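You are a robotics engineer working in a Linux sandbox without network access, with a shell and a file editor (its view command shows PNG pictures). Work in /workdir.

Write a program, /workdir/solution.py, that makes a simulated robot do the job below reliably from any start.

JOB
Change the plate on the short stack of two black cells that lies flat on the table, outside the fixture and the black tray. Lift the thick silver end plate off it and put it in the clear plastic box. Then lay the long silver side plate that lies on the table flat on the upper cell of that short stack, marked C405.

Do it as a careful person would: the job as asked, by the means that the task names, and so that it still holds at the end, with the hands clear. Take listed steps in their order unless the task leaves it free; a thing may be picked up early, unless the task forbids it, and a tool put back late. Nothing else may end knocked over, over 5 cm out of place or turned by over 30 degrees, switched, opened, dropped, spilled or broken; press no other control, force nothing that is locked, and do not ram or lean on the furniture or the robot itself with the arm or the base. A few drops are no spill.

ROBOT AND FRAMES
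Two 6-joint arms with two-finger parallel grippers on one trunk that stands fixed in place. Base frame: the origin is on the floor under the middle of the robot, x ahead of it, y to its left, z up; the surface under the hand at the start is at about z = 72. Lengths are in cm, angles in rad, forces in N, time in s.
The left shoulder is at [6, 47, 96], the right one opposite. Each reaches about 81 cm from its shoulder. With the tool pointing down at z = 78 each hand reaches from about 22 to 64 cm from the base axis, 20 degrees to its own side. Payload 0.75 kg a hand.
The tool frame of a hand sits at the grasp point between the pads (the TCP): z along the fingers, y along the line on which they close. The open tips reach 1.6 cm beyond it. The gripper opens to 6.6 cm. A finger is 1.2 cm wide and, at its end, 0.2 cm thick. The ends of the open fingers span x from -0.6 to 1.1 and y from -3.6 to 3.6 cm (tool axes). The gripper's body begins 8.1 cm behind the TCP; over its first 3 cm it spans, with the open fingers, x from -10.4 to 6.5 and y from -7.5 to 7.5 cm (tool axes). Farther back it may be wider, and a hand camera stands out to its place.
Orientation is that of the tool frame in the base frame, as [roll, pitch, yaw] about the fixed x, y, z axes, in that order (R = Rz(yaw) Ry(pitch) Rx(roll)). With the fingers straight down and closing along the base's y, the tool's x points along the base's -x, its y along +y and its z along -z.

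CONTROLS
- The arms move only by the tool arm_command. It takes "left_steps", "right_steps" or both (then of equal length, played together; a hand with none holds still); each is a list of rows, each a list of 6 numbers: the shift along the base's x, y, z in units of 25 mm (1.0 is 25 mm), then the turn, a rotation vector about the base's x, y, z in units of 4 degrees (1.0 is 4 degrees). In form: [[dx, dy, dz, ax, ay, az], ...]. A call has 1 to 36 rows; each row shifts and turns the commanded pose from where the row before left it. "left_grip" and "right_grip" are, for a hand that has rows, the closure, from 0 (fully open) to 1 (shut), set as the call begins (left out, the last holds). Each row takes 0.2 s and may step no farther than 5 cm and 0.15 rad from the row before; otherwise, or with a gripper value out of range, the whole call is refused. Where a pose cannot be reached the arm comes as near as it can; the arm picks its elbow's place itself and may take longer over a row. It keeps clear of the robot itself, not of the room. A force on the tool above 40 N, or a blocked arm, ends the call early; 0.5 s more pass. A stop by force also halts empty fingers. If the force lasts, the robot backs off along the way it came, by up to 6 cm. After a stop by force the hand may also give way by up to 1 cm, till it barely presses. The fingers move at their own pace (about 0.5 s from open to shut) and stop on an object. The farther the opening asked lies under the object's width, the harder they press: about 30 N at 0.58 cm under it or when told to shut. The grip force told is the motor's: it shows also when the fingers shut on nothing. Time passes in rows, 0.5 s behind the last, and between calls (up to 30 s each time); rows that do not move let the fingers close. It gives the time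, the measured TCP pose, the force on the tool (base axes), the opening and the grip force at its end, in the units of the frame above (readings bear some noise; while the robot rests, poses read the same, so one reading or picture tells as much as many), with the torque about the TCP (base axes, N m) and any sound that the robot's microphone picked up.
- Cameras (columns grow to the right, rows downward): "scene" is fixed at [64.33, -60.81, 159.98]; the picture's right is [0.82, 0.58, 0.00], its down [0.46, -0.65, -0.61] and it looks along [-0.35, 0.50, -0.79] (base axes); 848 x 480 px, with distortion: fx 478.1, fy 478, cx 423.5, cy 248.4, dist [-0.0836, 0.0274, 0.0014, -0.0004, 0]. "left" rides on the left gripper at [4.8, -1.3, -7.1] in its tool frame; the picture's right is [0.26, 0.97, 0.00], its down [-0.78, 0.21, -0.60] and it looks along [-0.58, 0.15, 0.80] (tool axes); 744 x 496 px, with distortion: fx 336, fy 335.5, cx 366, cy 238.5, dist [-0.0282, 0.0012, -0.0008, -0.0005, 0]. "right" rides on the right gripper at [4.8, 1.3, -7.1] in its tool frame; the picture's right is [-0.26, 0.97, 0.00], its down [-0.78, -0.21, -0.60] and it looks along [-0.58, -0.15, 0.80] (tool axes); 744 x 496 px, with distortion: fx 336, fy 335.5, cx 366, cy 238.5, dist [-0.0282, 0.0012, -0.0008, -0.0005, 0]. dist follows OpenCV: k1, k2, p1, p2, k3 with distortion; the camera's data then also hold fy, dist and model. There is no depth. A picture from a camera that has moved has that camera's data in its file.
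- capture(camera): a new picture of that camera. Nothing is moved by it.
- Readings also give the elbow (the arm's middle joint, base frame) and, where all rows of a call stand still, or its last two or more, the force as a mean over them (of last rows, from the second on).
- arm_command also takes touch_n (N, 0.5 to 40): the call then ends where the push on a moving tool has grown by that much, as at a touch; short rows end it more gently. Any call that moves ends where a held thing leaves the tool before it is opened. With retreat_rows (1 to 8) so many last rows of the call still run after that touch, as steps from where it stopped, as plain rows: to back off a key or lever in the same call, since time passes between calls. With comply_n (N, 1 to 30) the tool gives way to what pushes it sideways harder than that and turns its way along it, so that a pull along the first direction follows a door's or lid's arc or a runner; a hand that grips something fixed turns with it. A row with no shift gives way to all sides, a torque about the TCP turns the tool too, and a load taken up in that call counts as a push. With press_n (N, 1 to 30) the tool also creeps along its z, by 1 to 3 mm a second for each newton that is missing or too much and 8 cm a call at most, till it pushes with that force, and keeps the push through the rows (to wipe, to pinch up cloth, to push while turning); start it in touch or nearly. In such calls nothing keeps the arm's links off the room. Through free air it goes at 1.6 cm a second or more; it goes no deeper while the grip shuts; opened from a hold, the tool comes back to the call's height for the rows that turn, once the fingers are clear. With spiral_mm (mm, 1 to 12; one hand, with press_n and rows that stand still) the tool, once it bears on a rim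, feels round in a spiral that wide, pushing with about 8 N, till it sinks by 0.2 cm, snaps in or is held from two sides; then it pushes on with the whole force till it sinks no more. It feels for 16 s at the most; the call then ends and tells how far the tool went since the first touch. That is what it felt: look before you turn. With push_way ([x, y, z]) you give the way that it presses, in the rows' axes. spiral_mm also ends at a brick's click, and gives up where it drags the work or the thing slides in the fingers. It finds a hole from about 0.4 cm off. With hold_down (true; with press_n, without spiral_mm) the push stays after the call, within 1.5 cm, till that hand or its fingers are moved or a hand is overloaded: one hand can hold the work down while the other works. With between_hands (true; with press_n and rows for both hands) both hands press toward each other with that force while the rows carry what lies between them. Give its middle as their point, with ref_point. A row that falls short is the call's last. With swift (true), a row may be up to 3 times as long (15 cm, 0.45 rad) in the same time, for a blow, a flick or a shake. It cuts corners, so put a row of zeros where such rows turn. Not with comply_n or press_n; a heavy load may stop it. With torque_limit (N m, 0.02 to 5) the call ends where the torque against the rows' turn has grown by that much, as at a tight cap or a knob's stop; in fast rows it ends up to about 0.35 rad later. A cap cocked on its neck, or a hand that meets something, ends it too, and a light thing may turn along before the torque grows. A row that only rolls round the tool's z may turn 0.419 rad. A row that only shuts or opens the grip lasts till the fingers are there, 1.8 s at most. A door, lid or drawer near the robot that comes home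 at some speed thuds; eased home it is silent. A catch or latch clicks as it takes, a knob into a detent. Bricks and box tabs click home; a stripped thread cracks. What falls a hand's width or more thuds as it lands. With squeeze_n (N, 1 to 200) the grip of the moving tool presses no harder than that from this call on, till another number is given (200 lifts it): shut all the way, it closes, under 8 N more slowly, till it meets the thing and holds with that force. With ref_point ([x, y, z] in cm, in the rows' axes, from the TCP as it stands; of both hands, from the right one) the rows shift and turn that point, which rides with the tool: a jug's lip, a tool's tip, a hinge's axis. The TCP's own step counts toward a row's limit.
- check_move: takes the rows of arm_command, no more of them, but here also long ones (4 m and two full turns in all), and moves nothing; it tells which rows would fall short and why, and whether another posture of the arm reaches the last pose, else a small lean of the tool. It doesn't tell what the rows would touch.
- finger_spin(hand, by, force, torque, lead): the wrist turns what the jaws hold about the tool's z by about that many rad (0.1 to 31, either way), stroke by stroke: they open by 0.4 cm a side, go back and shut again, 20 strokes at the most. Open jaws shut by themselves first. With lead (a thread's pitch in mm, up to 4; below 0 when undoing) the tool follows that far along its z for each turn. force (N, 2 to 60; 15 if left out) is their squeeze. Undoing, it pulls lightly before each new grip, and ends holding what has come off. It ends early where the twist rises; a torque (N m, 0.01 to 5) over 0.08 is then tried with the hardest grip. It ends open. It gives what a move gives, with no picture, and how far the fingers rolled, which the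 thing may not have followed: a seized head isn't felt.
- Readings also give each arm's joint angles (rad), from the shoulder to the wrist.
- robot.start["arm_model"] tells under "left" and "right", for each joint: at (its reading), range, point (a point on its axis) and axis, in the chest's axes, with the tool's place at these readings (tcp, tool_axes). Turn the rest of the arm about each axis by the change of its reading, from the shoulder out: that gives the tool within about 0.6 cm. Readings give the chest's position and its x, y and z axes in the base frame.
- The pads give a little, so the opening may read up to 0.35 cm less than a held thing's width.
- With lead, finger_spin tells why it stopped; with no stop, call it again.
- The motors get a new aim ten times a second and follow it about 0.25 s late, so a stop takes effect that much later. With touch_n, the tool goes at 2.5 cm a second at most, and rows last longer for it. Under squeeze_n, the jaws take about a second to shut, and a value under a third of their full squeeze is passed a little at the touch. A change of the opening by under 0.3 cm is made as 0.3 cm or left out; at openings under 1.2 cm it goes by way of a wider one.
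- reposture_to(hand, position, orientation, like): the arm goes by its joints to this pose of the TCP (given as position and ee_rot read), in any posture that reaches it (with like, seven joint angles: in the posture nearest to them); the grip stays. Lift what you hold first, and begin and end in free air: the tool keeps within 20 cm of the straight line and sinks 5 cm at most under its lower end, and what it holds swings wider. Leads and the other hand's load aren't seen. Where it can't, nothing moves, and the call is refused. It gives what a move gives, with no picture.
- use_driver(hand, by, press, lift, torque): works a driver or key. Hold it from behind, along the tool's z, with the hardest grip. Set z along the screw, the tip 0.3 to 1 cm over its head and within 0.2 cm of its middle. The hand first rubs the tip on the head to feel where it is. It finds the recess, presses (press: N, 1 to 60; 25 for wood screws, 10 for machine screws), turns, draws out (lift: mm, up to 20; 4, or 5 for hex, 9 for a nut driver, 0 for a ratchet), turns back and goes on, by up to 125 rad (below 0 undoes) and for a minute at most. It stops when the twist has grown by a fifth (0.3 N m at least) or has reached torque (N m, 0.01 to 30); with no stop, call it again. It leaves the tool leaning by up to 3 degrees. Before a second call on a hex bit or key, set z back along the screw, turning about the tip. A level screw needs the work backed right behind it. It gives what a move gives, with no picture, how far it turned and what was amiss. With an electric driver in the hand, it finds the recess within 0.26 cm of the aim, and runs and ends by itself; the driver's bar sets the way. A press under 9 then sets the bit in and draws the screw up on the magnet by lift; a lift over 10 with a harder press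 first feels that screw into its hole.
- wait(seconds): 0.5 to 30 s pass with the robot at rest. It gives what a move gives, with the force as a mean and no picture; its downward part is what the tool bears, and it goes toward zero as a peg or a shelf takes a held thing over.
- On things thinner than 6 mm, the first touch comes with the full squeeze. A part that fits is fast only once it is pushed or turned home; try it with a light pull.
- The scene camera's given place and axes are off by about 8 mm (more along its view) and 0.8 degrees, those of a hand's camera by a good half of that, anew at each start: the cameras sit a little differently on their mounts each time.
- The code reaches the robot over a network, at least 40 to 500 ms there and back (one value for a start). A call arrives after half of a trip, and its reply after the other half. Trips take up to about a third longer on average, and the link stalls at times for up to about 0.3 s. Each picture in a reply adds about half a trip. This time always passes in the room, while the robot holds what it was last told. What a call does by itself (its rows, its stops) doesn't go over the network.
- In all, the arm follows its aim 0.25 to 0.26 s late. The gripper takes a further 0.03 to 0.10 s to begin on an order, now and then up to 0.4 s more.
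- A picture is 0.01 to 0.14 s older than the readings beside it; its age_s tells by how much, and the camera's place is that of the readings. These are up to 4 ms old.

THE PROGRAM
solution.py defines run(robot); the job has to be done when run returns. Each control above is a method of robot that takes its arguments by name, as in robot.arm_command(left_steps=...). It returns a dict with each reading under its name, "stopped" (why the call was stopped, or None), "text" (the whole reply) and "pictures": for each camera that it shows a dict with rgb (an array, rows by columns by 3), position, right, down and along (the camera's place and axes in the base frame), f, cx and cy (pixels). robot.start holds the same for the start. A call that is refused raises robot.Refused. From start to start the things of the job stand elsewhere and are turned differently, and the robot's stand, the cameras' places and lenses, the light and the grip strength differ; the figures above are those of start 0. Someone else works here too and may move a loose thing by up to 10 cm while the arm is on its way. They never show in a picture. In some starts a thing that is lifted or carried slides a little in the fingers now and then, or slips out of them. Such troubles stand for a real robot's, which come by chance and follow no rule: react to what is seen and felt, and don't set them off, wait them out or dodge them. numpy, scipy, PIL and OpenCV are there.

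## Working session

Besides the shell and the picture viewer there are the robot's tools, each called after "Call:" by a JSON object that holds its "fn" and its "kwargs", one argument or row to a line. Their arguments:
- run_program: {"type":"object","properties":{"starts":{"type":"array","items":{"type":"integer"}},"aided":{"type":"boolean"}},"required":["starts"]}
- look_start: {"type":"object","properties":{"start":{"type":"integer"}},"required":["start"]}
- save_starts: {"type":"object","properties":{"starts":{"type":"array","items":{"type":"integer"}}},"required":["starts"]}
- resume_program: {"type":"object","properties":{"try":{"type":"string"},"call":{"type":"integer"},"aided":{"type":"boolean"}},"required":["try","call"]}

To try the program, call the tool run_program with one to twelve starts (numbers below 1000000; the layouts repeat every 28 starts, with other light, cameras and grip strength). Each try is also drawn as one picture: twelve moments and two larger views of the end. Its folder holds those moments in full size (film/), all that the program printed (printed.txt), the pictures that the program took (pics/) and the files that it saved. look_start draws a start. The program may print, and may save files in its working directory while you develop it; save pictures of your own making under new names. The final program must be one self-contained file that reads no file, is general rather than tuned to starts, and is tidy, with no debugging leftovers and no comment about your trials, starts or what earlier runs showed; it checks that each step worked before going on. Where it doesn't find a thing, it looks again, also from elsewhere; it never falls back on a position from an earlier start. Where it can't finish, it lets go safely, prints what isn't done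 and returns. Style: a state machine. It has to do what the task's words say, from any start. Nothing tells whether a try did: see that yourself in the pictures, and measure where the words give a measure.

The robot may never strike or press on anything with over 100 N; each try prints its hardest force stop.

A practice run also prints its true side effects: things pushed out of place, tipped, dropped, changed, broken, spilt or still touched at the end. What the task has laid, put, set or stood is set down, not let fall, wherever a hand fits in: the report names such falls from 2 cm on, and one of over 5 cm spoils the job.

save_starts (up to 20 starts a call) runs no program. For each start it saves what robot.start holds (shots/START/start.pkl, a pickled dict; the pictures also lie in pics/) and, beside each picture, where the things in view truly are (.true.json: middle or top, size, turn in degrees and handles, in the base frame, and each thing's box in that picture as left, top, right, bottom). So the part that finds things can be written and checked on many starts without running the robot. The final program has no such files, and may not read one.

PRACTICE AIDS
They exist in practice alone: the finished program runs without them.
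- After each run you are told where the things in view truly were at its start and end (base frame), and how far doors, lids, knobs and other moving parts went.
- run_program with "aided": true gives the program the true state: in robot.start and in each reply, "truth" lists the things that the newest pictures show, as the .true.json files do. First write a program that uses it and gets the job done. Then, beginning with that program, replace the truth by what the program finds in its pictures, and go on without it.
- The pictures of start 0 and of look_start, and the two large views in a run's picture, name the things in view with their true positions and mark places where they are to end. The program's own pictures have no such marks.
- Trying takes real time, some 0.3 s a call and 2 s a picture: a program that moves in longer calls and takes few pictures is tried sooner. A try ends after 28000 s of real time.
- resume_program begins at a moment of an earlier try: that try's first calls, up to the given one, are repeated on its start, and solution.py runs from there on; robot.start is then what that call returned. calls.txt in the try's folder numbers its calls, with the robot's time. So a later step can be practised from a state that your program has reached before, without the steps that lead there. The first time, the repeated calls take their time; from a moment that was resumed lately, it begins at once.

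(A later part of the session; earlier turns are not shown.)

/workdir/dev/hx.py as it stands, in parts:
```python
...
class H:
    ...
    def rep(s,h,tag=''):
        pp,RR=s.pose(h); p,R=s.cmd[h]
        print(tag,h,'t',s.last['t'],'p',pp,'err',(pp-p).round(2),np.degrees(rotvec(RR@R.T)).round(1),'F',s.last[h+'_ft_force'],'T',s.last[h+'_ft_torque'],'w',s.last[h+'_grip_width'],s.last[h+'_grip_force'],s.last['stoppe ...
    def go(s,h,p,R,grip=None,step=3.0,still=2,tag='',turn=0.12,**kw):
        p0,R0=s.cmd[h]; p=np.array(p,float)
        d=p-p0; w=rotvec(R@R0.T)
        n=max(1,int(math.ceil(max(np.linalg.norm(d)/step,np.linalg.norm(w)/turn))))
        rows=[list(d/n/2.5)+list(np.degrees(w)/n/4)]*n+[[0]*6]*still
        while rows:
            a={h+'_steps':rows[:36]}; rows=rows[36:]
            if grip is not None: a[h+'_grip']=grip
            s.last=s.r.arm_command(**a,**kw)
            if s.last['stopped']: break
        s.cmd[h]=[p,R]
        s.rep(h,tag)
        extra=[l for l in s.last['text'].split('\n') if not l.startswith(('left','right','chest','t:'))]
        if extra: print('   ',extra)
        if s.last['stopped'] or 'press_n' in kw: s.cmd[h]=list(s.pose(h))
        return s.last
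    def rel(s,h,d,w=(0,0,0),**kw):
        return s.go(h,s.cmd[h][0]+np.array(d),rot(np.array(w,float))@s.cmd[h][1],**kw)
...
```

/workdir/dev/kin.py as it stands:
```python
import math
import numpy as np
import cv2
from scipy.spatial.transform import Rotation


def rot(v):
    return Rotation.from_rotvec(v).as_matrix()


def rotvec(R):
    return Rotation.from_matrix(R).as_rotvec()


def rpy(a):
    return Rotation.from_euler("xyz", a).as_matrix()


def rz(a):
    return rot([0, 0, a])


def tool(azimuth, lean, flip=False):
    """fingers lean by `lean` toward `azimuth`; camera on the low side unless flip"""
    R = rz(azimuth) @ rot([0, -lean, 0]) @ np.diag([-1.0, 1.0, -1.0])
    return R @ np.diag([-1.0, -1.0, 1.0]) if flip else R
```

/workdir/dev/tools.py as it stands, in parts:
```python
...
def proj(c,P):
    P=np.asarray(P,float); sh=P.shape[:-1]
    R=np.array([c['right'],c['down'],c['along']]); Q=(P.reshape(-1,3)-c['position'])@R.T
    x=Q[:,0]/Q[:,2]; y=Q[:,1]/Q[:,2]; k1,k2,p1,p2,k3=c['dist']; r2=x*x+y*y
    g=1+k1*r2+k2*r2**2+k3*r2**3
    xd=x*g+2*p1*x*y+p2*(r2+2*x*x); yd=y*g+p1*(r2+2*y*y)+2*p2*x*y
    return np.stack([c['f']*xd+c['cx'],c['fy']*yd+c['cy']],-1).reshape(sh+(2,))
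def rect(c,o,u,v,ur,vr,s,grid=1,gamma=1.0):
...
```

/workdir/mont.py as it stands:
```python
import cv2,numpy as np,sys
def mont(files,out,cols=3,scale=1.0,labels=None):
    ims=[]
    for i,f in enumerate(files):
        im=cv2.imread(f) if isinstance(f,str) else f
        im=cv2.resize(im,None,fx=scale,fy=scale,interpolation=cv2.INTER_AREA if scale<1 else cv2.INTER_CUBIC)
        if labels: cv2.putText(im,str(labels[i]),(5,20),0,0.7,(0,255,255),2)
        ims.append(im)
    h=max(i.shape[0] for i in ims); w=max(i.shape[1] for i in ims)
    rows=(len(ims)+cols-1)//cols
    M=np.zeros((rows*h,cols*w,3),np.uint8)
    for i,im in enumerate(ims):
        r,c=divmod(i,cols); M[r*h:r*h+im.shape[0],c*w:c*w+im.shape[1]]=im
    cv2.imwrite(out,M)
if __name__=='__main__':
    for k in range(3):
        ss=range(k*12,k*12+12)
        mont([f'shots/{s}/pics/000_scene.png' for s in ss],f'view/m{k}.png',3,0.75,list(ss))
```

View /workdir/view/a.png

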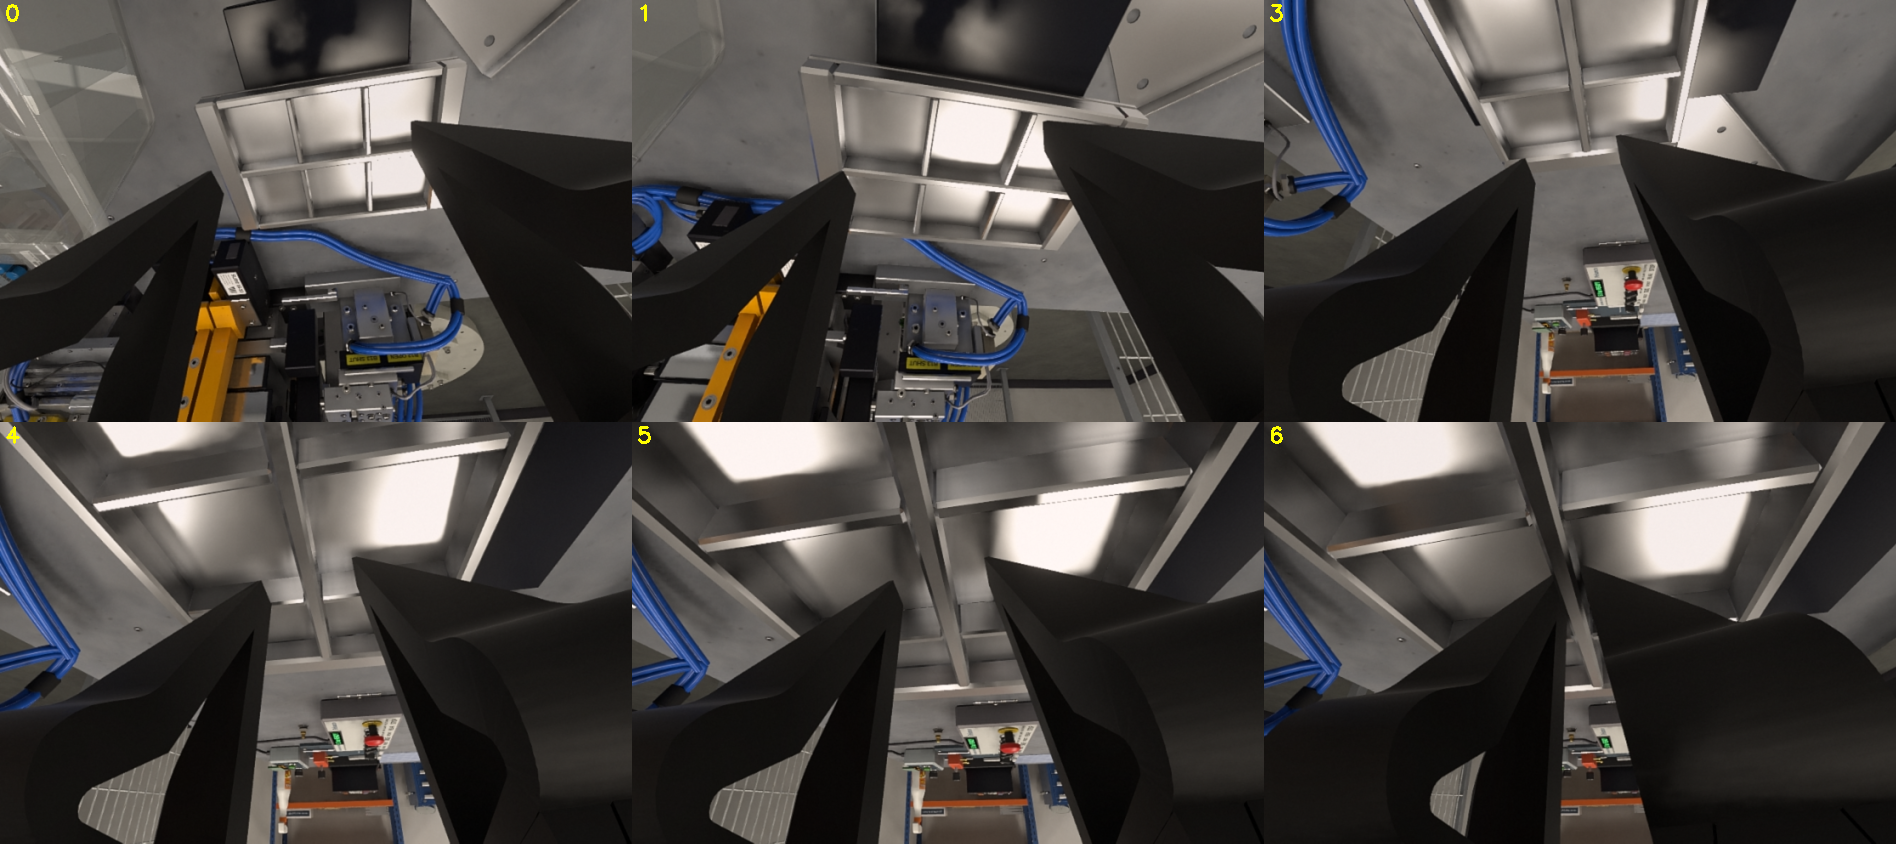

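```bash
cd /workdir; cat >> dev/kin.py <<'E'


class Chain:
    """Kinematics of one arm, from the robot's own description of its joints."""
    JOINTS = [0, 1, 3, 4, 5, 6]

    def __init__(self, start, side):
        model = start["arm_model"][side]
        chest, axes = np.array(start["chest position"]), np.array(start["chest axes"]).T
        j = self.JOINTS
        self.at = np.array(model["at"])[j]
        self.range = np.array(model["range"])[j]
        self.points = np.array(model["point"])[j] @ axes.T + chest
        self.axes = np.array(model["axis"])[j] @ axes.T
        self.axes /= np.linalg.norm(self.axes, axis=1)[:, None]
        self.tcp = axes @ model["tcp"] + chest
        self.tool = Rotation.from_matrix(axes @ np.array(model["tool_axes"]).T).as_matrix()

    def forward(self, q):
        R, t = np.eye(3), np.zeros(3)
        points, axes = [], []
        for p, a, d in zip(self.points, self.axes, q - self.at):
            points.append(R @ p + t)
            axes.append(R @ a)
            turn = cv2.Rodrigues(a * d)[0]
            t = t + R @ (p - turn @ p)
            R = R @ turn
        return R @ self.tcp + t, R @ self.tool, np.array(points), np.array(axes)

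    def jacobian(self, q):
        p, _, points, axes = self.forward(q)
        return np.vstack([np.cross(axes, p - points).T, axes.T])

    def inverse(self, p, R, q):
        q = np.array(q, float)
        for _ in range(60):
            p1, R1, _, _ = self.forward(q)
            e = np.r_[p - p1, rotvec(R @ R1.T)]
            if np.abs(e).max() < 1e-4: break
            d = np.linalg.solve(self.jacobian(q), e)
            q += d * min(1, 0.2 / np.abs(d).max())
        return q
E
cat > dev/ex4.py <<'E'
def run(robot):
    h=H(robot); rng=np.random.default_rng(1); D=[]
    def rec(L,tag):
        D.append((L,tag,h.cmd[L][0].copy(),h.cmd[L][1].copy(),{k:v for k,v in h.last.items() if k not in('pictures','text')}))
    for L,sg in (('right',-1),('left',1)):
        for k in range(14):
            r=rng.uniform(30,58); az=rng.uniform(0.3,0.9)*-sg; lean=rng.uniform(0,0.7); a2=az+rng.uniform(-0.8,0.8)
            R=tool(a2,lean); w=np.array([6,47*sg,96])+[r*math.cos(az),r*math.sin(az),0]; p=w+20*R[:,2]; p[2]=max(rng.uniform(96,100),p[2])
            w=p-20*R[:,2]-[6,47*sg,96]
            if np.linalg.norm(w)>58.5: p-=w*(1-58.5/np.linalg.norm(w))
            if p[1]*sg<-6: continue
            h.go(L,p,R,step=4); rec(L,'big')
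            h.last=robot.wait(seconds=2); rec(L,'wait')
            for m in range(3):
                d=rng.normal(size=3)*[0.7,0.7,2.0]
                h.rel(L,d,rng.normal(size=3)*0.02,step=1.0); rec(L,'small')
        h.go(L,[28,25*sg,108],tool(0,0))
    pickle.dump((robot.start,D),open('log.pkl','wb'))
E
cat dev/kin.py dev/hx.py dev/ex4.py | sed -e "s/^        print(tag,h/        0 and print(tag,h/" > solution.py
```

```text
(no output)
```

Call:
{"fn": "run_program", "kwargs": {
  "starts": [4,13]
}}

```text
start 4: the program ran to its end; ended at 277 s after 137 calls; force stops 1, the hardest at 40 N; side effects: none; picture: runs/006_start4/film.png
truly, at the start (base frame, cm): end plate middle [54.8, -3.0, 82.0], turned -90.0 degrees; reject box middle [38.0, -25.0, 80.1], turned 0.0 degrees; side plate middle [54.1, 15.3, 72.8], turned 3.0 degrees; battery cell middle [53.0, -2.8, 78.7], turned 0.0 degrees; battery cell middle [53.0, -2.8, 74.2], turned 0.0 degrees
truly, at the end (base frame, cm): end plate middle [54.8, -3.0, 82.0], turned -90.0 degrees; reject box middle [38.0, -25.0, 80.1], turned 0.0 degrees; side plate middle [54.1, 15.3, 72.8], turned 3.0 degrees; battery cell middle [53.0, -2.8, 78.7], turned 0.0 degrees; red stop button middle [50.1, 46.9, 79.1], slid to 0.0 (shut 0.0, open 0.8)
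truly, parts that move: tall yellow clamp slides from 0 (shut) to 20 (open) mm: 0 at the start, 0 to 0 on the way, 0 at the end; short yellow clamp slides from 0 (shut) to 20 (open) mm: 0 at the start, 0 to 0 on the way, 0 at the end; near black pusher slides from 0 (shut) to 20 (open) mm: 0 at the start, 0 to 0 on the way, 0 at the end; far black pusher slides from 0 (shut) to 12 (open) mm: 0 at the start, 0 to 0 on the way, 0 at the end; red stop button slides from 0 (shut) to 8 (open) mm: 0 at the start, 0 to 0 on the way, 0 at the end; rear clamp switch turns from 0 (shut) to 90 (open) degrees: 0 at the start, 0 to 0 on the way, 0 at the end; front clamp switch turns from 0 (shut) to 90 (open) degrees: 0 at the start, 0 to 0 on the way, 0 at the end; side clamp switch turns from 0 (shut) to 90 (open) degrees: 0 at the start, 0 to 0 on the way, 0 at the end
1, the hardest at 40 N']
    ['stops so far: 1, the hardest at 40 N']
    ['stops so far: 1, the hardest at 40 N']
    ['stops so far: 1, the hardest at 40 N']
    ['stops so far: 1, the hardest at 40 N']
    ['stops so far: 1, the hardest at 40 N']
    ['stops so far: 1, the hardest at 40 N']
    ['stops so far: 1, the hardest at 40 N']
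    ['stops so far: 1, the hardest at 40 N']
    ['stops so far: 1, the hardest at 40 N']
    ['stops so far: 1, the hardest at 40 N']
    ['stops so far: 1, the hardest at 40 N']
    ['stops so far: 1, the hardest at 40 N']
    ['stops so far: 1, the hardest at 40 N']
    ['stops so far: 1, the hardest at 40 N']
    ['stops so far: 1, the hardest at 40 N']
    ['stops so far: 1, the hardest at 40 N']
    ['stops so far: 1, the hardest at 40 N']
    ['stops so far: 1, the hardest at 40 N']
    ['stops so far: 1, the hardest at 40 N']
    ['stops so far: 1, the hardest at 40 N']
    ['stops so far: 1, the hardest at 40 N']
    ['stops so far: 1, the hardest at 40 N']
    ['stops so far: 1, the hardest at 40 N']
    ['stops so far: 1, the hardest at 40 N']
    ['stops so far: 1, the hardest at 40 N']
    ['stops so far: 1, the hardest at 40 N']
    ['stops so far: 1, the hardest at 40 N']
    ['stops so far: 1, the hardest at 40 N']
    ['stops so far: 1, the hardest at 40 N']
    ['stops so far: 1, the hardest at 40 N']
    ['stops so far: 1, the hardest at 40 N']
    ['stops so far: 1, the hardest at 40 N']
    ['stops so far: 1, the hardest at 40 N']
    ['stops so far: 1, the hardest at 40 N']
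    ['stops so far: 1, the hardest at 40 N']
    ['stops so far: 1, the hardest at 40 N']
    ['stops so far: 1, the hardest at 40 N']
    ['stops so far: 1, the hardest at 40 N']
    ['stops so far: 1, the hardest at 40 N']
    ['stops so far: 1, the hardest at 40 N']
    ['stops so far: 1, the hardest at 40 N']
    ['stops so far: 1, the hardest at 40 N']
    ['stops so far: 1, the hardest at 40 N']
    ['stops so far: 1, the hardest at 40 N']
    ['stops so far: 1, the hardest at 40 N']
    ['stops so far: 1, the hardest at 40 N']
    ['stops so far: 1, the hardest at 40 N']
    ['stops so far: 1, the hardest at 40 N']
    ['stops so far: 1, the hardest at 40 N']
    ['stops so far: 1, the hardest at 40 N']
    ['stops so far: 1, the hardest at 40 N']
    ['stops so far: 1, the hardest at 40 N']
    ['stops so far: 1, the hardest at 40 N']
    ['stops so far: 1, the hardest at 40 N']
    ['stops so far: 1, the hardest at 40 N']

start 13: the program ran to its end; ended at 315 s after 137 calls; force stops 0; side effects: none; picture: runs/006_start13/film.png
truly, at the start (base frame, cm): end plate middle [59.8, -8.0, 82.0], turned -90.0 degrees; reject box middle [43.0, -30.0, 80.1], turned 0.0 degrees; side plate middle [57.7, 19.5, 72.8], turned 91.0 degrees; battery cell middle [58.0, -7.8, 78.7], turned 0.0 degrees
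truly, at the end (base frame, cm): end plate middle [59.8, -8.0, 82.0], turned -90.0 degrees; reject box middle [43.0, -30.0, 80.1], turned 0.0 degrees; side plate middle [57.7, 19.5, 72.8], turned 91.0 degrees; battery cell middle [58.0, -7.8, 78.7], turned 0.0 degrees; red stop button middle [55.1, 41.9, 79.1], slid to 0.0 (shut 0.0, open 0.8)
truly, parts that move: red stop button slides from 0 (shut) to 8 (open) mm: 0 at the start, 0 to 0 on the way, 0 at the end; tall yellow clamp slides from 0 (shut) to 20 (open) mm: 0 at the start, 0 to 0 on the way, 0 at the end; short yellow clamp slides from 0 (shut) to 20 (open) mm: 0 at the start, 0 to 0 on the way, 0 at the end; near black pusher slides from 0 (shut) to 20 (open) mm: 0 at the start, 0 to 0 on the way, 0 at the end; far black pusher slides from 0 (shut) to 12 (open) mm: 0 at the start, 0 to 0 on the way, 0 at the end; rear clamp switch turns from 0 (shut) to 90 (open) degrees: 0 at the start, 0 to 0 on the way, 0 at the end; front clamp switch turns from 0 (shut) to 90 (open) degrees: 0 at the start, 0 to 0 on the way, 0 at the end; side clamp switch turns from 0 (shut) to 90 (open) degrees: 0 at the start, 0 to 0 on the way, 0 at the end
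```

```bash
cd /workdir; sed -i "s/'chest','t:'))/'chest','t:','stops so'))/" dev/hx.py; grep -v 'stops so far: 1, the hardest at 40 N.\]$' runs/006_start4/printed.txt | head -3 | cut -c1-400;  head -2 runs/006_start4/printed.txt | cut -c1-400; cat > dev/an1.py <<'E'
import sys; sys.path.insert(0,'dev')
from tools import *
import matplotlib; matplotlib.use('Agg')
E
python3 dev/an1.py 2>&1 | tail -1; python3 - <<'E'
import sys; sys.path.insert(0,'dev')
from tools import *
np.set_printoptions(suppress=True,precision=2,linewidth=200)
for run in ('006_start13','006_start4'):
  st,D=pickle.load(open(f'runs/{run}/log.pkl','rb'))
  for side in('right','left'):
    ch=Chain(st,side); E=[];T=[];FK=[];DQ=[];Q=[];qp=None
    for L,tag,p,R,r in D:
        if L!=side: continue
        if r['stopped']: print('stop',r['stopped'],tag,p,r[L+'_ft_force'],np.degrees(r[L+'_joint angles'])); break
        q=np.array(r[L+'_joint angles'])[Chain.JOINTS]
        pp,RR,_,_=ch.forward(q); FK.append(np.r_[pp-r[L+'_position'],np.degrees(rotvec(RR@rpy(r[L+'_ee_rot']).T))])
        qc=ch.inverse(p,R,q); J=ch.jacobian(q); J[:3]/=100
        tau=J.T@np.r_[r[L+'_mean force'],r[L+'_ft_torque']]
        E.append(np.degrees(qc-q)); T.append(tau); DQ.append(np.degrees(q-qp) if qp is not None else np.zeros(6)); qp=q; Q.append(np.degrees(q))
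        if run=='006_start13' and side=='right' and len(E)<22: print(tag.ljust(5),'dq',DQ[-1].round(1),'e',E[-1],'tau',tau)
    E=np.array(E);T=np.array(T);DQ=np.array(DQ)
    if len(E)<10: continue
    print(run,side,'FK err',np.abs(FK).max(0))
    for j in range(6):
        A=np.c_[E[:,j],np.ones(len(E))]; c=np.linalg.lstsq(A,T[:,j],rcond=None)[0]
        up=DQ[:,j]>0.5; dn=DQ[:,j]<-0.5
        print(j,'K,c',c,'res',np.std(A@c-T[:,j]).round(3),'e up',E[up,j].mean().round(2),E[up,j].std().round(2),'dn',E[dn,j].mean().round(2),E[dn,j].std().round(2),'tau up',T[up,j].mean().round(2),T[up,j].std().round(2),'dn',T[dn,j].mean().round(2),T[dn,j].std().round(2))
E
```

```text
    ['stops so far: 1, the hardest at 40 N', 'stopped in row 3 (right hand): the force on the tool passed its limit at 40 N (the readings are from after the stop); the commanded pose is now the measured one']
    ['stops so far: 1, the hardest at 40 N', 'stopped in row 3 (right hand): the force on the tool passed its limit at 40 N (the readings are from after the stop); the commanded pose is now the measured one']
    ['stops so far: 1, the hardest at 40 N']
ModuleNotFoundError: No module named 'matplotlib'
big   dq [0. 0. 0. 0. 0. 0.] e [ 0.23 -0.15  0.13 -0.91 -1.14  0.57] tau [ 0.35  1.02  4.56 -0.17  2.9  -0.01]
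wait  dq [ 0.   0.1 -0.1  0.   0.   0. ] e [ 0.23 -0.27  0.25 -0.91 -1.14  0.57] tau [ 0.34  0.96  4.17 -0.08  2.64  0.02]
small dq [-1.   0.  -1.1  0.5  1.7 -1. ] e [ 0.4  -0.88  0.03 -0.85 -0.97  0.68] tau [ 0.63  1.99  3.81 -0.05  1.66 -0.02]
small dq [-1.   0.   0.   0.1  0.4 -0.9] e [ 0.49 -0.45 -0.01 -0.7  -0.82  0.68] tau [ 0.43  1.06  2.63 -0.05  1.2   0.02]
small dq [-0.1  0.   1.9  0.  -1.1 -1.8] e [ 0.39 -1.4   0.51 -0.8  -1.27  0.64] tau [ 0.09 -0.96 -3.85  0.24 -2.13  0.01]
big   dq [  2.2  27.3 -40.7  -2.2 -13.4  41. ] e [ 0.56  0.6  -1.51 -1.16  0.07  1.06] tau [-0.03  2.17  5.15 -0.02  4.35  0.02]
wait  dq [ 0.1  0.1 -0.1  0.   0.   0. ] e [ 0.44  0.48 -1.39 -1.16  0.07  1.06] tau [-0.08  2.31  5.34 -0.05  4.48  0.01]
small dq [  0.    6.  -19.4   0.   13.9  -1.4] e [ 0.38  1.36 -3.65 -1.2   1.72  0.31] tau [0.17 2.46 4.37 0.06 4.63 0.06]Traceback (most recent call last):
  File "<stdin>", line 14, in <module>
KeyError: 'right_mean force'
```

```bash
cd /workdir; python3 - <<'E'
import sys; sys.path.insert(0,'dev')
from tools import *
np.set_printoptions(suppress=True,precision=2,linewidth=200)
for run in ('006_start13','006_start4'):
  st,D=pickle.load(open(f'runs/{run}/log.pkl','rb'))
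  for side in('right','left'):
    ch=Chain(st,side); E=[];T=[];FK=[];DQ=[];Q=[];qp=None;PE=[]
    for L,tag,p,R,r in D:
        if L!=side: continue
        if r['stopped']: print('stop',r['stopped'],tag,p,r[L+'_ft_force'],np.degrees(r[L+'_joint angles'])); qp=None; continue
        q=np.array(r[L+'_joint angles'])[Chain.JOINTS]
        pp,RR,pts,_=ch.forward(q); FK.append(np.r_[pp-r[L+'_position'],np.degrees(rotvec(RR@rpy(r[L+'_ee_rot']).T))])
        qc=ch.inverse(p,R,q); J=ch.jacobian(q); J[:3]/=100
        F=np.array(r.get(L+'_mean force',r[L+'_ft_force']))
        tau=J.T@np.r_[F,r[L+'_ft_torque']]
        E.append(np.degrees(qc-q)); T.append(tau); DQ.append(np.degrees(q-qp) if qp is not None else np.zeros(6)); qp=q; Q.append(np.degrees(q))
        if run=='006_start13' and side=='left' and len(E)<32 and tag!='wait': print(tag.ljust(5),'el',Q[-1][2].round(),'dq',DQ[-1].round(1),'e',E[-1],'tau',tau[:3],'pe',pp-p)
    E=np.array(E);T=np.array(T);DQ=np.array(DQ)
    if len(E)<10: continue
    print(run,side,'FK err',np.abs(FK).max(0))
    for j in range(6):
        A=np.c_[E[:,j],np.ones(len(E))]; c=np.linalg.lstsq(A,T[:,j],rcond=None)[0]
        up=DQ[:,j]>0.5; dn=DQ[:,j]<-0.5
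        print(j,'e up',E[up,j].mean().round(2),E[up,j].std().round(2),'dn',E[dn,j].mean().round(2),E[dn,j].std().round(2),'tau up',T[up,j].mean().round(2),T[up,j].std().round(2),'dn',T[dn,j].mean().round(2),T[dn,j].std().round(2))
E
```

```text
006_start13 right FK err [0.09 0.09 0.13 0.15 0.14 0.14]
0 e up 0.77 0.25 dn 0.64 0.35 tau up -0.23 0.55 dn 0.4 0.33
1 e up 1.92 0.67 dn 0.78 1.46 tau up 0.11 1.89 dn 0.21 0.95
2 e up -2.76 2.68 dn -2.76 1.5 tau up -3.54 1.75 dn 3.61 1.48
3 e up -2.0 0.87 dn -1.82 0.89 tau up 0.05 0.2 dn 0.04 0.15
4 e up 1.0 0.97 dn 0.92 1.54 tau up 0.98 2.27 dn -1.3 2.56
5 e up 1.81 0.8 dn 1.28 0.88 tau up 0.02 0.04 dn -0.01 0.04
big   el 111.0 dq [0. 0. 0. 0. 0. 0.] e [ 0.36 -1.26  1.28 -0.93 -1.28  0.47] tau [ 0.12 -0.62 -4.19] pe [ 0.19 -0.18 -0.06]
small el 113.0 dq [ 0.3  0.   1.4 -0.3 -0.1  0.3] e [ 1.06 -0.71  1.22 -1.22 -1.57  1.31] tau [-0.42 -0.64 -3.83] pe [0.15 0.14 0.22]
small el 111.0 dq [ 1.1 -0.1 -2.2  0.2  2.3  2.8] e [ 1.15  0.15 -0.03 -1.28 -0.76  1.56] tau [-0.26  1.63  3.9 ] pe [-0.18  0.3   0.07]
small el 116.0 dq [ 1.5 -0.9  5.7 -1.2 -4.8  1.2] e [ 1.24 -1.2   1.19 -1.37 -1.71  1.75] tau [-0.33 -0.17 -4.48] pe [ 0.12  0.19 -0.06]
big   el 102.0 dq [ 25.5  12.8 -14.2   8.5 -16.4  -5.6] e [ 0.95  0.23  0.15 -1.32 -1.67  1.08] tau [0.36 1.03 4.87] pe [-0.04  0.53  0.14]
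small el 104.0 dq [-0.1  2.7  2.   0.4 -4.7 -0.6] e [ 0.69  0.9   0.21 -1.83 -1.24  1.81] tau [ 0.41 -2.4  -2.46] pe [-0.12  0.17  0.76]
small el 107.0 dq [ 0.   1.   3.2 -0.7 -3.9  0.6] e [ 0.92  0.63  0.35 -2.21 -1.47  2.26] tau [-0.32 -2.57 -2.44] pe [-0.01  0.21  0.6 ]
small el 105.0 dq [-0.3  1.8 -1.5  0.6  0.8  0.2] e [ 0.59  0.78 -0.82 -1.81 -0.5   1.99] tau [0.75 1.11 5.08] pe [-0.35  0.38  0.15]
big   el 93.0 dq [-11.4  -1.6 -12.5   1.9  19.9 -15.5] e [ 0.07 -1.68 -0.72 -0.91 -0.3   0.33] tau [0.19 3.3  2.17] pe [-0.4  -0.01 -1.7 ]
small el 98.0 dq [-1.4 -0.6  5.1  2.3 -4.5 -2. ] e [ 0.14 -1.68  0.65 -0.89 -1.67  0.34] tau [-0.44 -0.21 -5.19] pe [-0.29 -0.07 -0.97]
small el 98.0 dq [ 0.1 -1.   0.5 -1.6  0.3  1.8] e [ 0.81 -1.48  0.44 -1.56 -0.93  1.46] tau [-0.91  0.03 -4.91] pe [ 0.06  0.09 -0.84]
small el 98.0 dq [ 1.1  0.   0.  -1.2  1.5  1.3] e [ 0.66 -1.37  0.4  -1.25 -1.26  0.69] tau [-0.56  1.31 -1.48] pe [-0.08  0.16 -0.81]
big   el 46.0 dq [ -2.8  28.8 -52.6  -6.   24.3  16.9] e [ 0.46 -0.2   0.39 -1.34 -1.05  0.74] tau [0.72 2.48 5.58] pe [-0.2   0.11  0.  ]
small el 50.0 dq [ 0.  -1.   4.4  1.3 -1.2 -0.8] e [ 0.52 -2.24  0.35 -1.09 -0.86  0.01] tau [-0.71 -2.17 -7.18] pe [ 0.03  0.13 -1.97]
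small el 41.0 dq [ 0.  -0.3 -9.   1.3  7.4  2.1] e [ 0.42 -1.06  0.27 -0.75 -0.77  0.02] tau [0.21 3.63 4.7 ] pe [ 0.04  0.15 -0.88]
small el 49.0 dq [-2.  -0.8  7.5  3.8 -5.4 -4. ] e [ 0.38 -2.71  1.28 -1.24 -1.53  0.12] tau [-0.77 -2.31 -7.27] pe [ 0.05 -0.11 -1.87]
big   el 113.0 dq [  9.1 -41.2  64.   -6.9 -30.9  12.4] e [ 0.8  -0.84  0.26 -1.74 -0.94  1.69] tau [-0.39 -0.02 -4.24] pe [-0.1   0.08 -0.45]
small el 113.0 dq [-0.3  0.   0.  -0.3 -0.3  0.3] e [ 0.53  0.01 -0.32 -1.64 -1.18  1.56] tau [0.27 1.06 1.49] pe [-0.5   0.24 -0.28]
small el 110.0 dq [-0.3 -0.1 -2.9  0.2  3.1  0.2] e [ 0.55 -0.4  -0.74 -1.22 -0.61  1.56] tau [0.4  2.86 2.9 ] pe [-0.39  0.31 -0.76]
small el 102.0 dq [-0.5  0.  -8.2 -0.1  7.2 -0.1] e [ 0.42  0.37 -0.16 -1.13 -0.96  0.59] tau [0.48 1.6  4.58] pe [-0.38  0.2   0.07]
big   el 82.0 dq [-17.6  26.6 -20.   -5.6 -17.2  14.5] e [ 0.63  0.94 -1.53 -1.96 -0.36  2.36] tau [-0.2   1.15  5.06] pe [-0.7   0.37 -0.2 ]
small el 79.0 dq [-0.4  0.  -2.1 -0.4  4.4 -0.5] e [ 0.55 -1.17 -1.68 -1.56  0.48  1.05] tau [0.17 4.26 3.47] pe [-0.39  0.24 -2.19]
small el 72.0 dq [-0.1 -0.6 -7.4 -1.   8.3 -0.3] e [ 0.3  -1.55 -0.98 -1.21 -0.13  0.53] tau [-0.12  4.42  3.02] pe [-0.18 -0.03 -2.19]
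small el 70.0 dq [ 0.5  0.  -1.9  0.1  2.6  0.4] e [ 0.43 -0.42 -0.69 -1.01 -0.1   0.66] tau [-0.46  3.25  4.96] pe [-0.15  0.16 -0.9 ]
big   el 67.0 dq [28.7  8.8 -3.6 -7.6 -8.9 17.8] e [ 0.53  0.63 -1.03 -1.32 -0.02  1.11] tau [-0.48  1.57  5.62] pe [-0.15  0.45 -0.13]
006_start13 left FK err [0.07 0.1  0.09 0.14 0.15 0.1 ]
0 e up 0.7 0.27 dn 0.33 0.14 tau up -0.4 0.32 dn 0.27 0.48
1 e up 0.85 0.53 dn -1.25 0.71 tau up 0.6 2.2 dn 0.49 2.2
2 e up -0.05 0.74 dn -0.93 0.92 tau up -4.81 1.53 dn 4.58 1.23
3 e up -1.14 0.35 dn -1.41 0.36 tau up -0.02 0.15 dn 0.07 0.14
4 e up -0.09 0.72 dn -0.57 0.73 tau up 1.57 1.99 dn -1.14 3.34
5 e up 1.19 0.53 dn 0.71 0.58 tau up -0.01 0.05 dn 0.0 0.03
stop stopped in row 3 (right hand): the force on the tool passed its limit at 40 N (the readings are from after the stop); the commanded pose is now the measured one small [46.88  3.2  97.12] [-12.2, -16.2, -6.5] [50.31 51.39  0.   28.42  1.89 76.49 -6.99]
006_start4 right FK err [0.1  0.1  0.09 0.13 0.17 0.16]
0 e up 0.0 0.43 dn -0.47 0.48 tau up -0.14 0.67 dn 0.43 0.39
1 e up 1.45 0.6 dn -0.61 0.91 tau up 0.86 2.18 dn -0.28 0.92
2 e up 0.53 0.66 dn -0.14 0.74 tau up -4.76 1.58 dn 5.3 1.39
3 e up 0.26 0.91 dn 0.29 0.83 tau up 0.06 0.25 dn 0.05 0.2
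4 e up -0.9 0.82 dn -0.74 0.64 tau up 2.36 2.42 dn -1.68 3.2
5 e up -0.22 0.52 dn -0.25 0.7 tau up 0.02 0.04 dn -0.01 0.03
006_start4 left FK err [0.1  0.07 0.09 0.11 0.18 0.12]
0 e up 0.75 0.31 dn 0.21 0.19 tau up -0.53 0.37 dn 0.37 0.57
1 e up 0.67 0.34 dn -1.33 0.61 tau up 1.57 2.11 dn 0.77 2.34
2 e up 0.41 0.73 dn -0.54 0.89 tau up -5.1 1.52 dn 5.01 1.39
3 e up -1.2 0.31 dn -1.59 0.34 tau up -0.03 0.17 dn 0.09 0.14
4 e up -0.62 0.77 dn -0.92 0.79 tau up 1.79 2.29 dn -0.65 3.65
5 e up 1.35 0.57 dn 0.75 0.69 tau up -0.01 0.05 dn 0.01 0.04
```

```bash
cd /workdir; python3 - <<'E'
import sys,json; sys.path.insert(0,'dev')
from tools import *
ims=[]
for s in (8,22,6):
    d=pickle.load(open(f'shots/{s}/start.pkl','rb')); c=d['pictures']['scene']
    t=[x for x in json.load(open(f'shots/{s}/pics/000_scene.true.json'))['things'] if x['name']=='reject box'][0]
    a=np.radians(t['yaw']); 
    for z in (72.2,88.0):
        ims.append(rect(c,[*t['centre'][:2],z],rz(a)[:,0],-rz(a)[:,1],(-20,20),(-15,15),16,2,0.9))
mont([ims[i] for i in (0,2,4,1,3,5)],'view/a.png',3)
E
```

```text
(no output)
```

View /workdir/view/a.png

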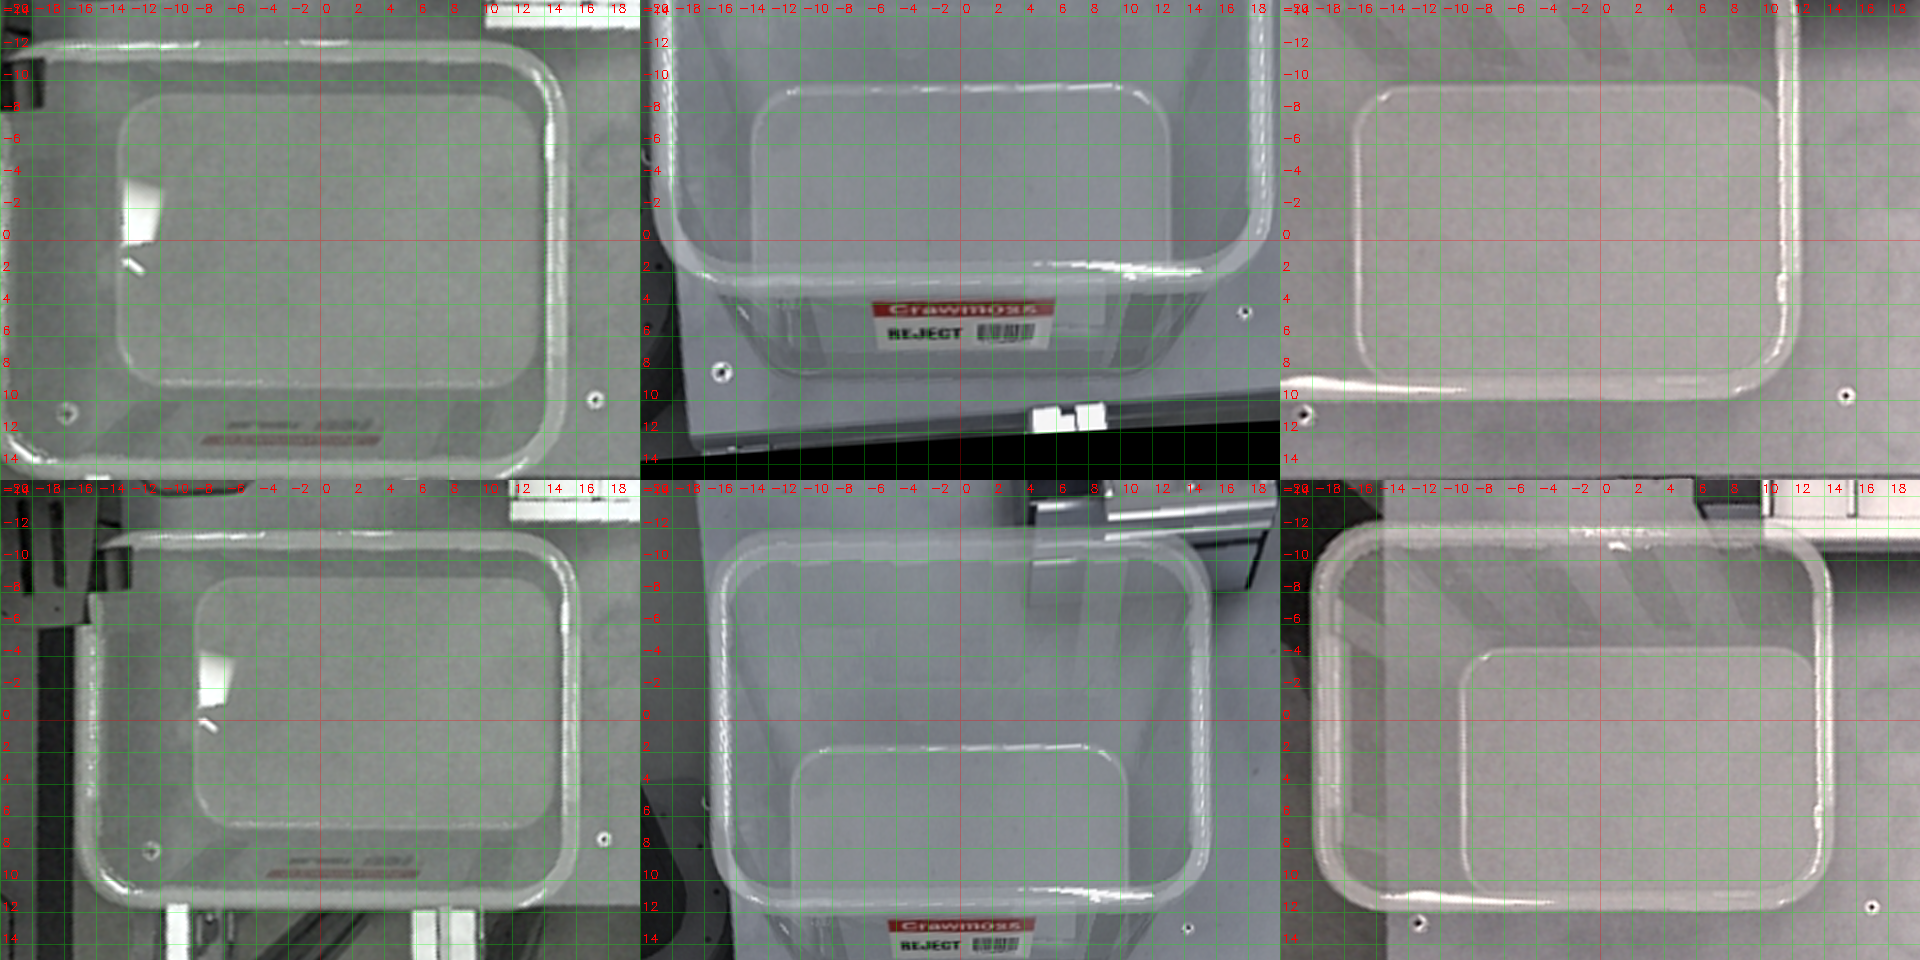

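```bash
cd /workdir; python3 - <<'E'
import sys,json; sys.path.insert(0,'dev')
from tools import *
np.set_printoptions(suppress=True,precision=2,linewidth=200)
L=pickle.load(open('runs/005_start11/log.pkl','rb'))
def pnp(c,P,uv):
    K=np.array([[c['f'],0,c['cx']],[0,c['fy'],c['cy']],[0,0,1]])
    R0=np.array([c['right'],c['down'],c['along']]); r0=cv2.Rodrigues(R0)[0]; t0=(-R0@c['position']).reshape(3,1)
    ok,r,t=cv2.solvePnP(np.array(P,float),np.array(uv,float),K,np.array(c['dist'],float),r0,t0,True)
    R=cv2.Rodrigues(r)[0]; c=dict(c); pos=(-R.T@t).ravel()
    print('dpos',pos-c['position'],'drot',np.degrees(rotvec(R.T@R0)))
    c['right'],c['down'],c['along']=R; c['position']=pos
    print(proj(c,P)-uv); return c
c=L[0][1]['pictures']['right']
P=[[49.8-5.9,-3-9.1,83],[49.8-5.9,-3+9.1,83],[49.8+5.9,-3-9.1,83]]
print(proj(c,P))
cv2.imwrite('view/b.png',cv2.resize(c['rgb'][40:290,210:570,::-1],None,fx=3,fy=3,interpolation=cv2.INTER_CUBIC))
c1=L[1][1]['pictures']['right']
cv2.imwrite('view/c.png',cv2.resize(c1['rgb'][40:310,180:630,::-1],None,fx=3,fy=3,interpolation=cv2.INTER_CUBIC))
d=pickle.load(open('shots/7/start.pkl','rb')); c7=d['pictures']['left']; a=np.radians(127)
ims=[rect(c,[49.8,-3,83],np.array([0,1,0]),np.array([1,0,0]),(-12,12),(-9,9),40,1,1.0), rect(c7,[37.3,14.3,72.15],rz(a)[:,0],-rz(a)[:,1],(-18,18),(-9,9),26,1,1.0)]
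mont(ims,'view/a.png',2)
E
```

```text
[[243.53 139.45]
 [561.24  54.21]
 [311.61 278.72]]
```

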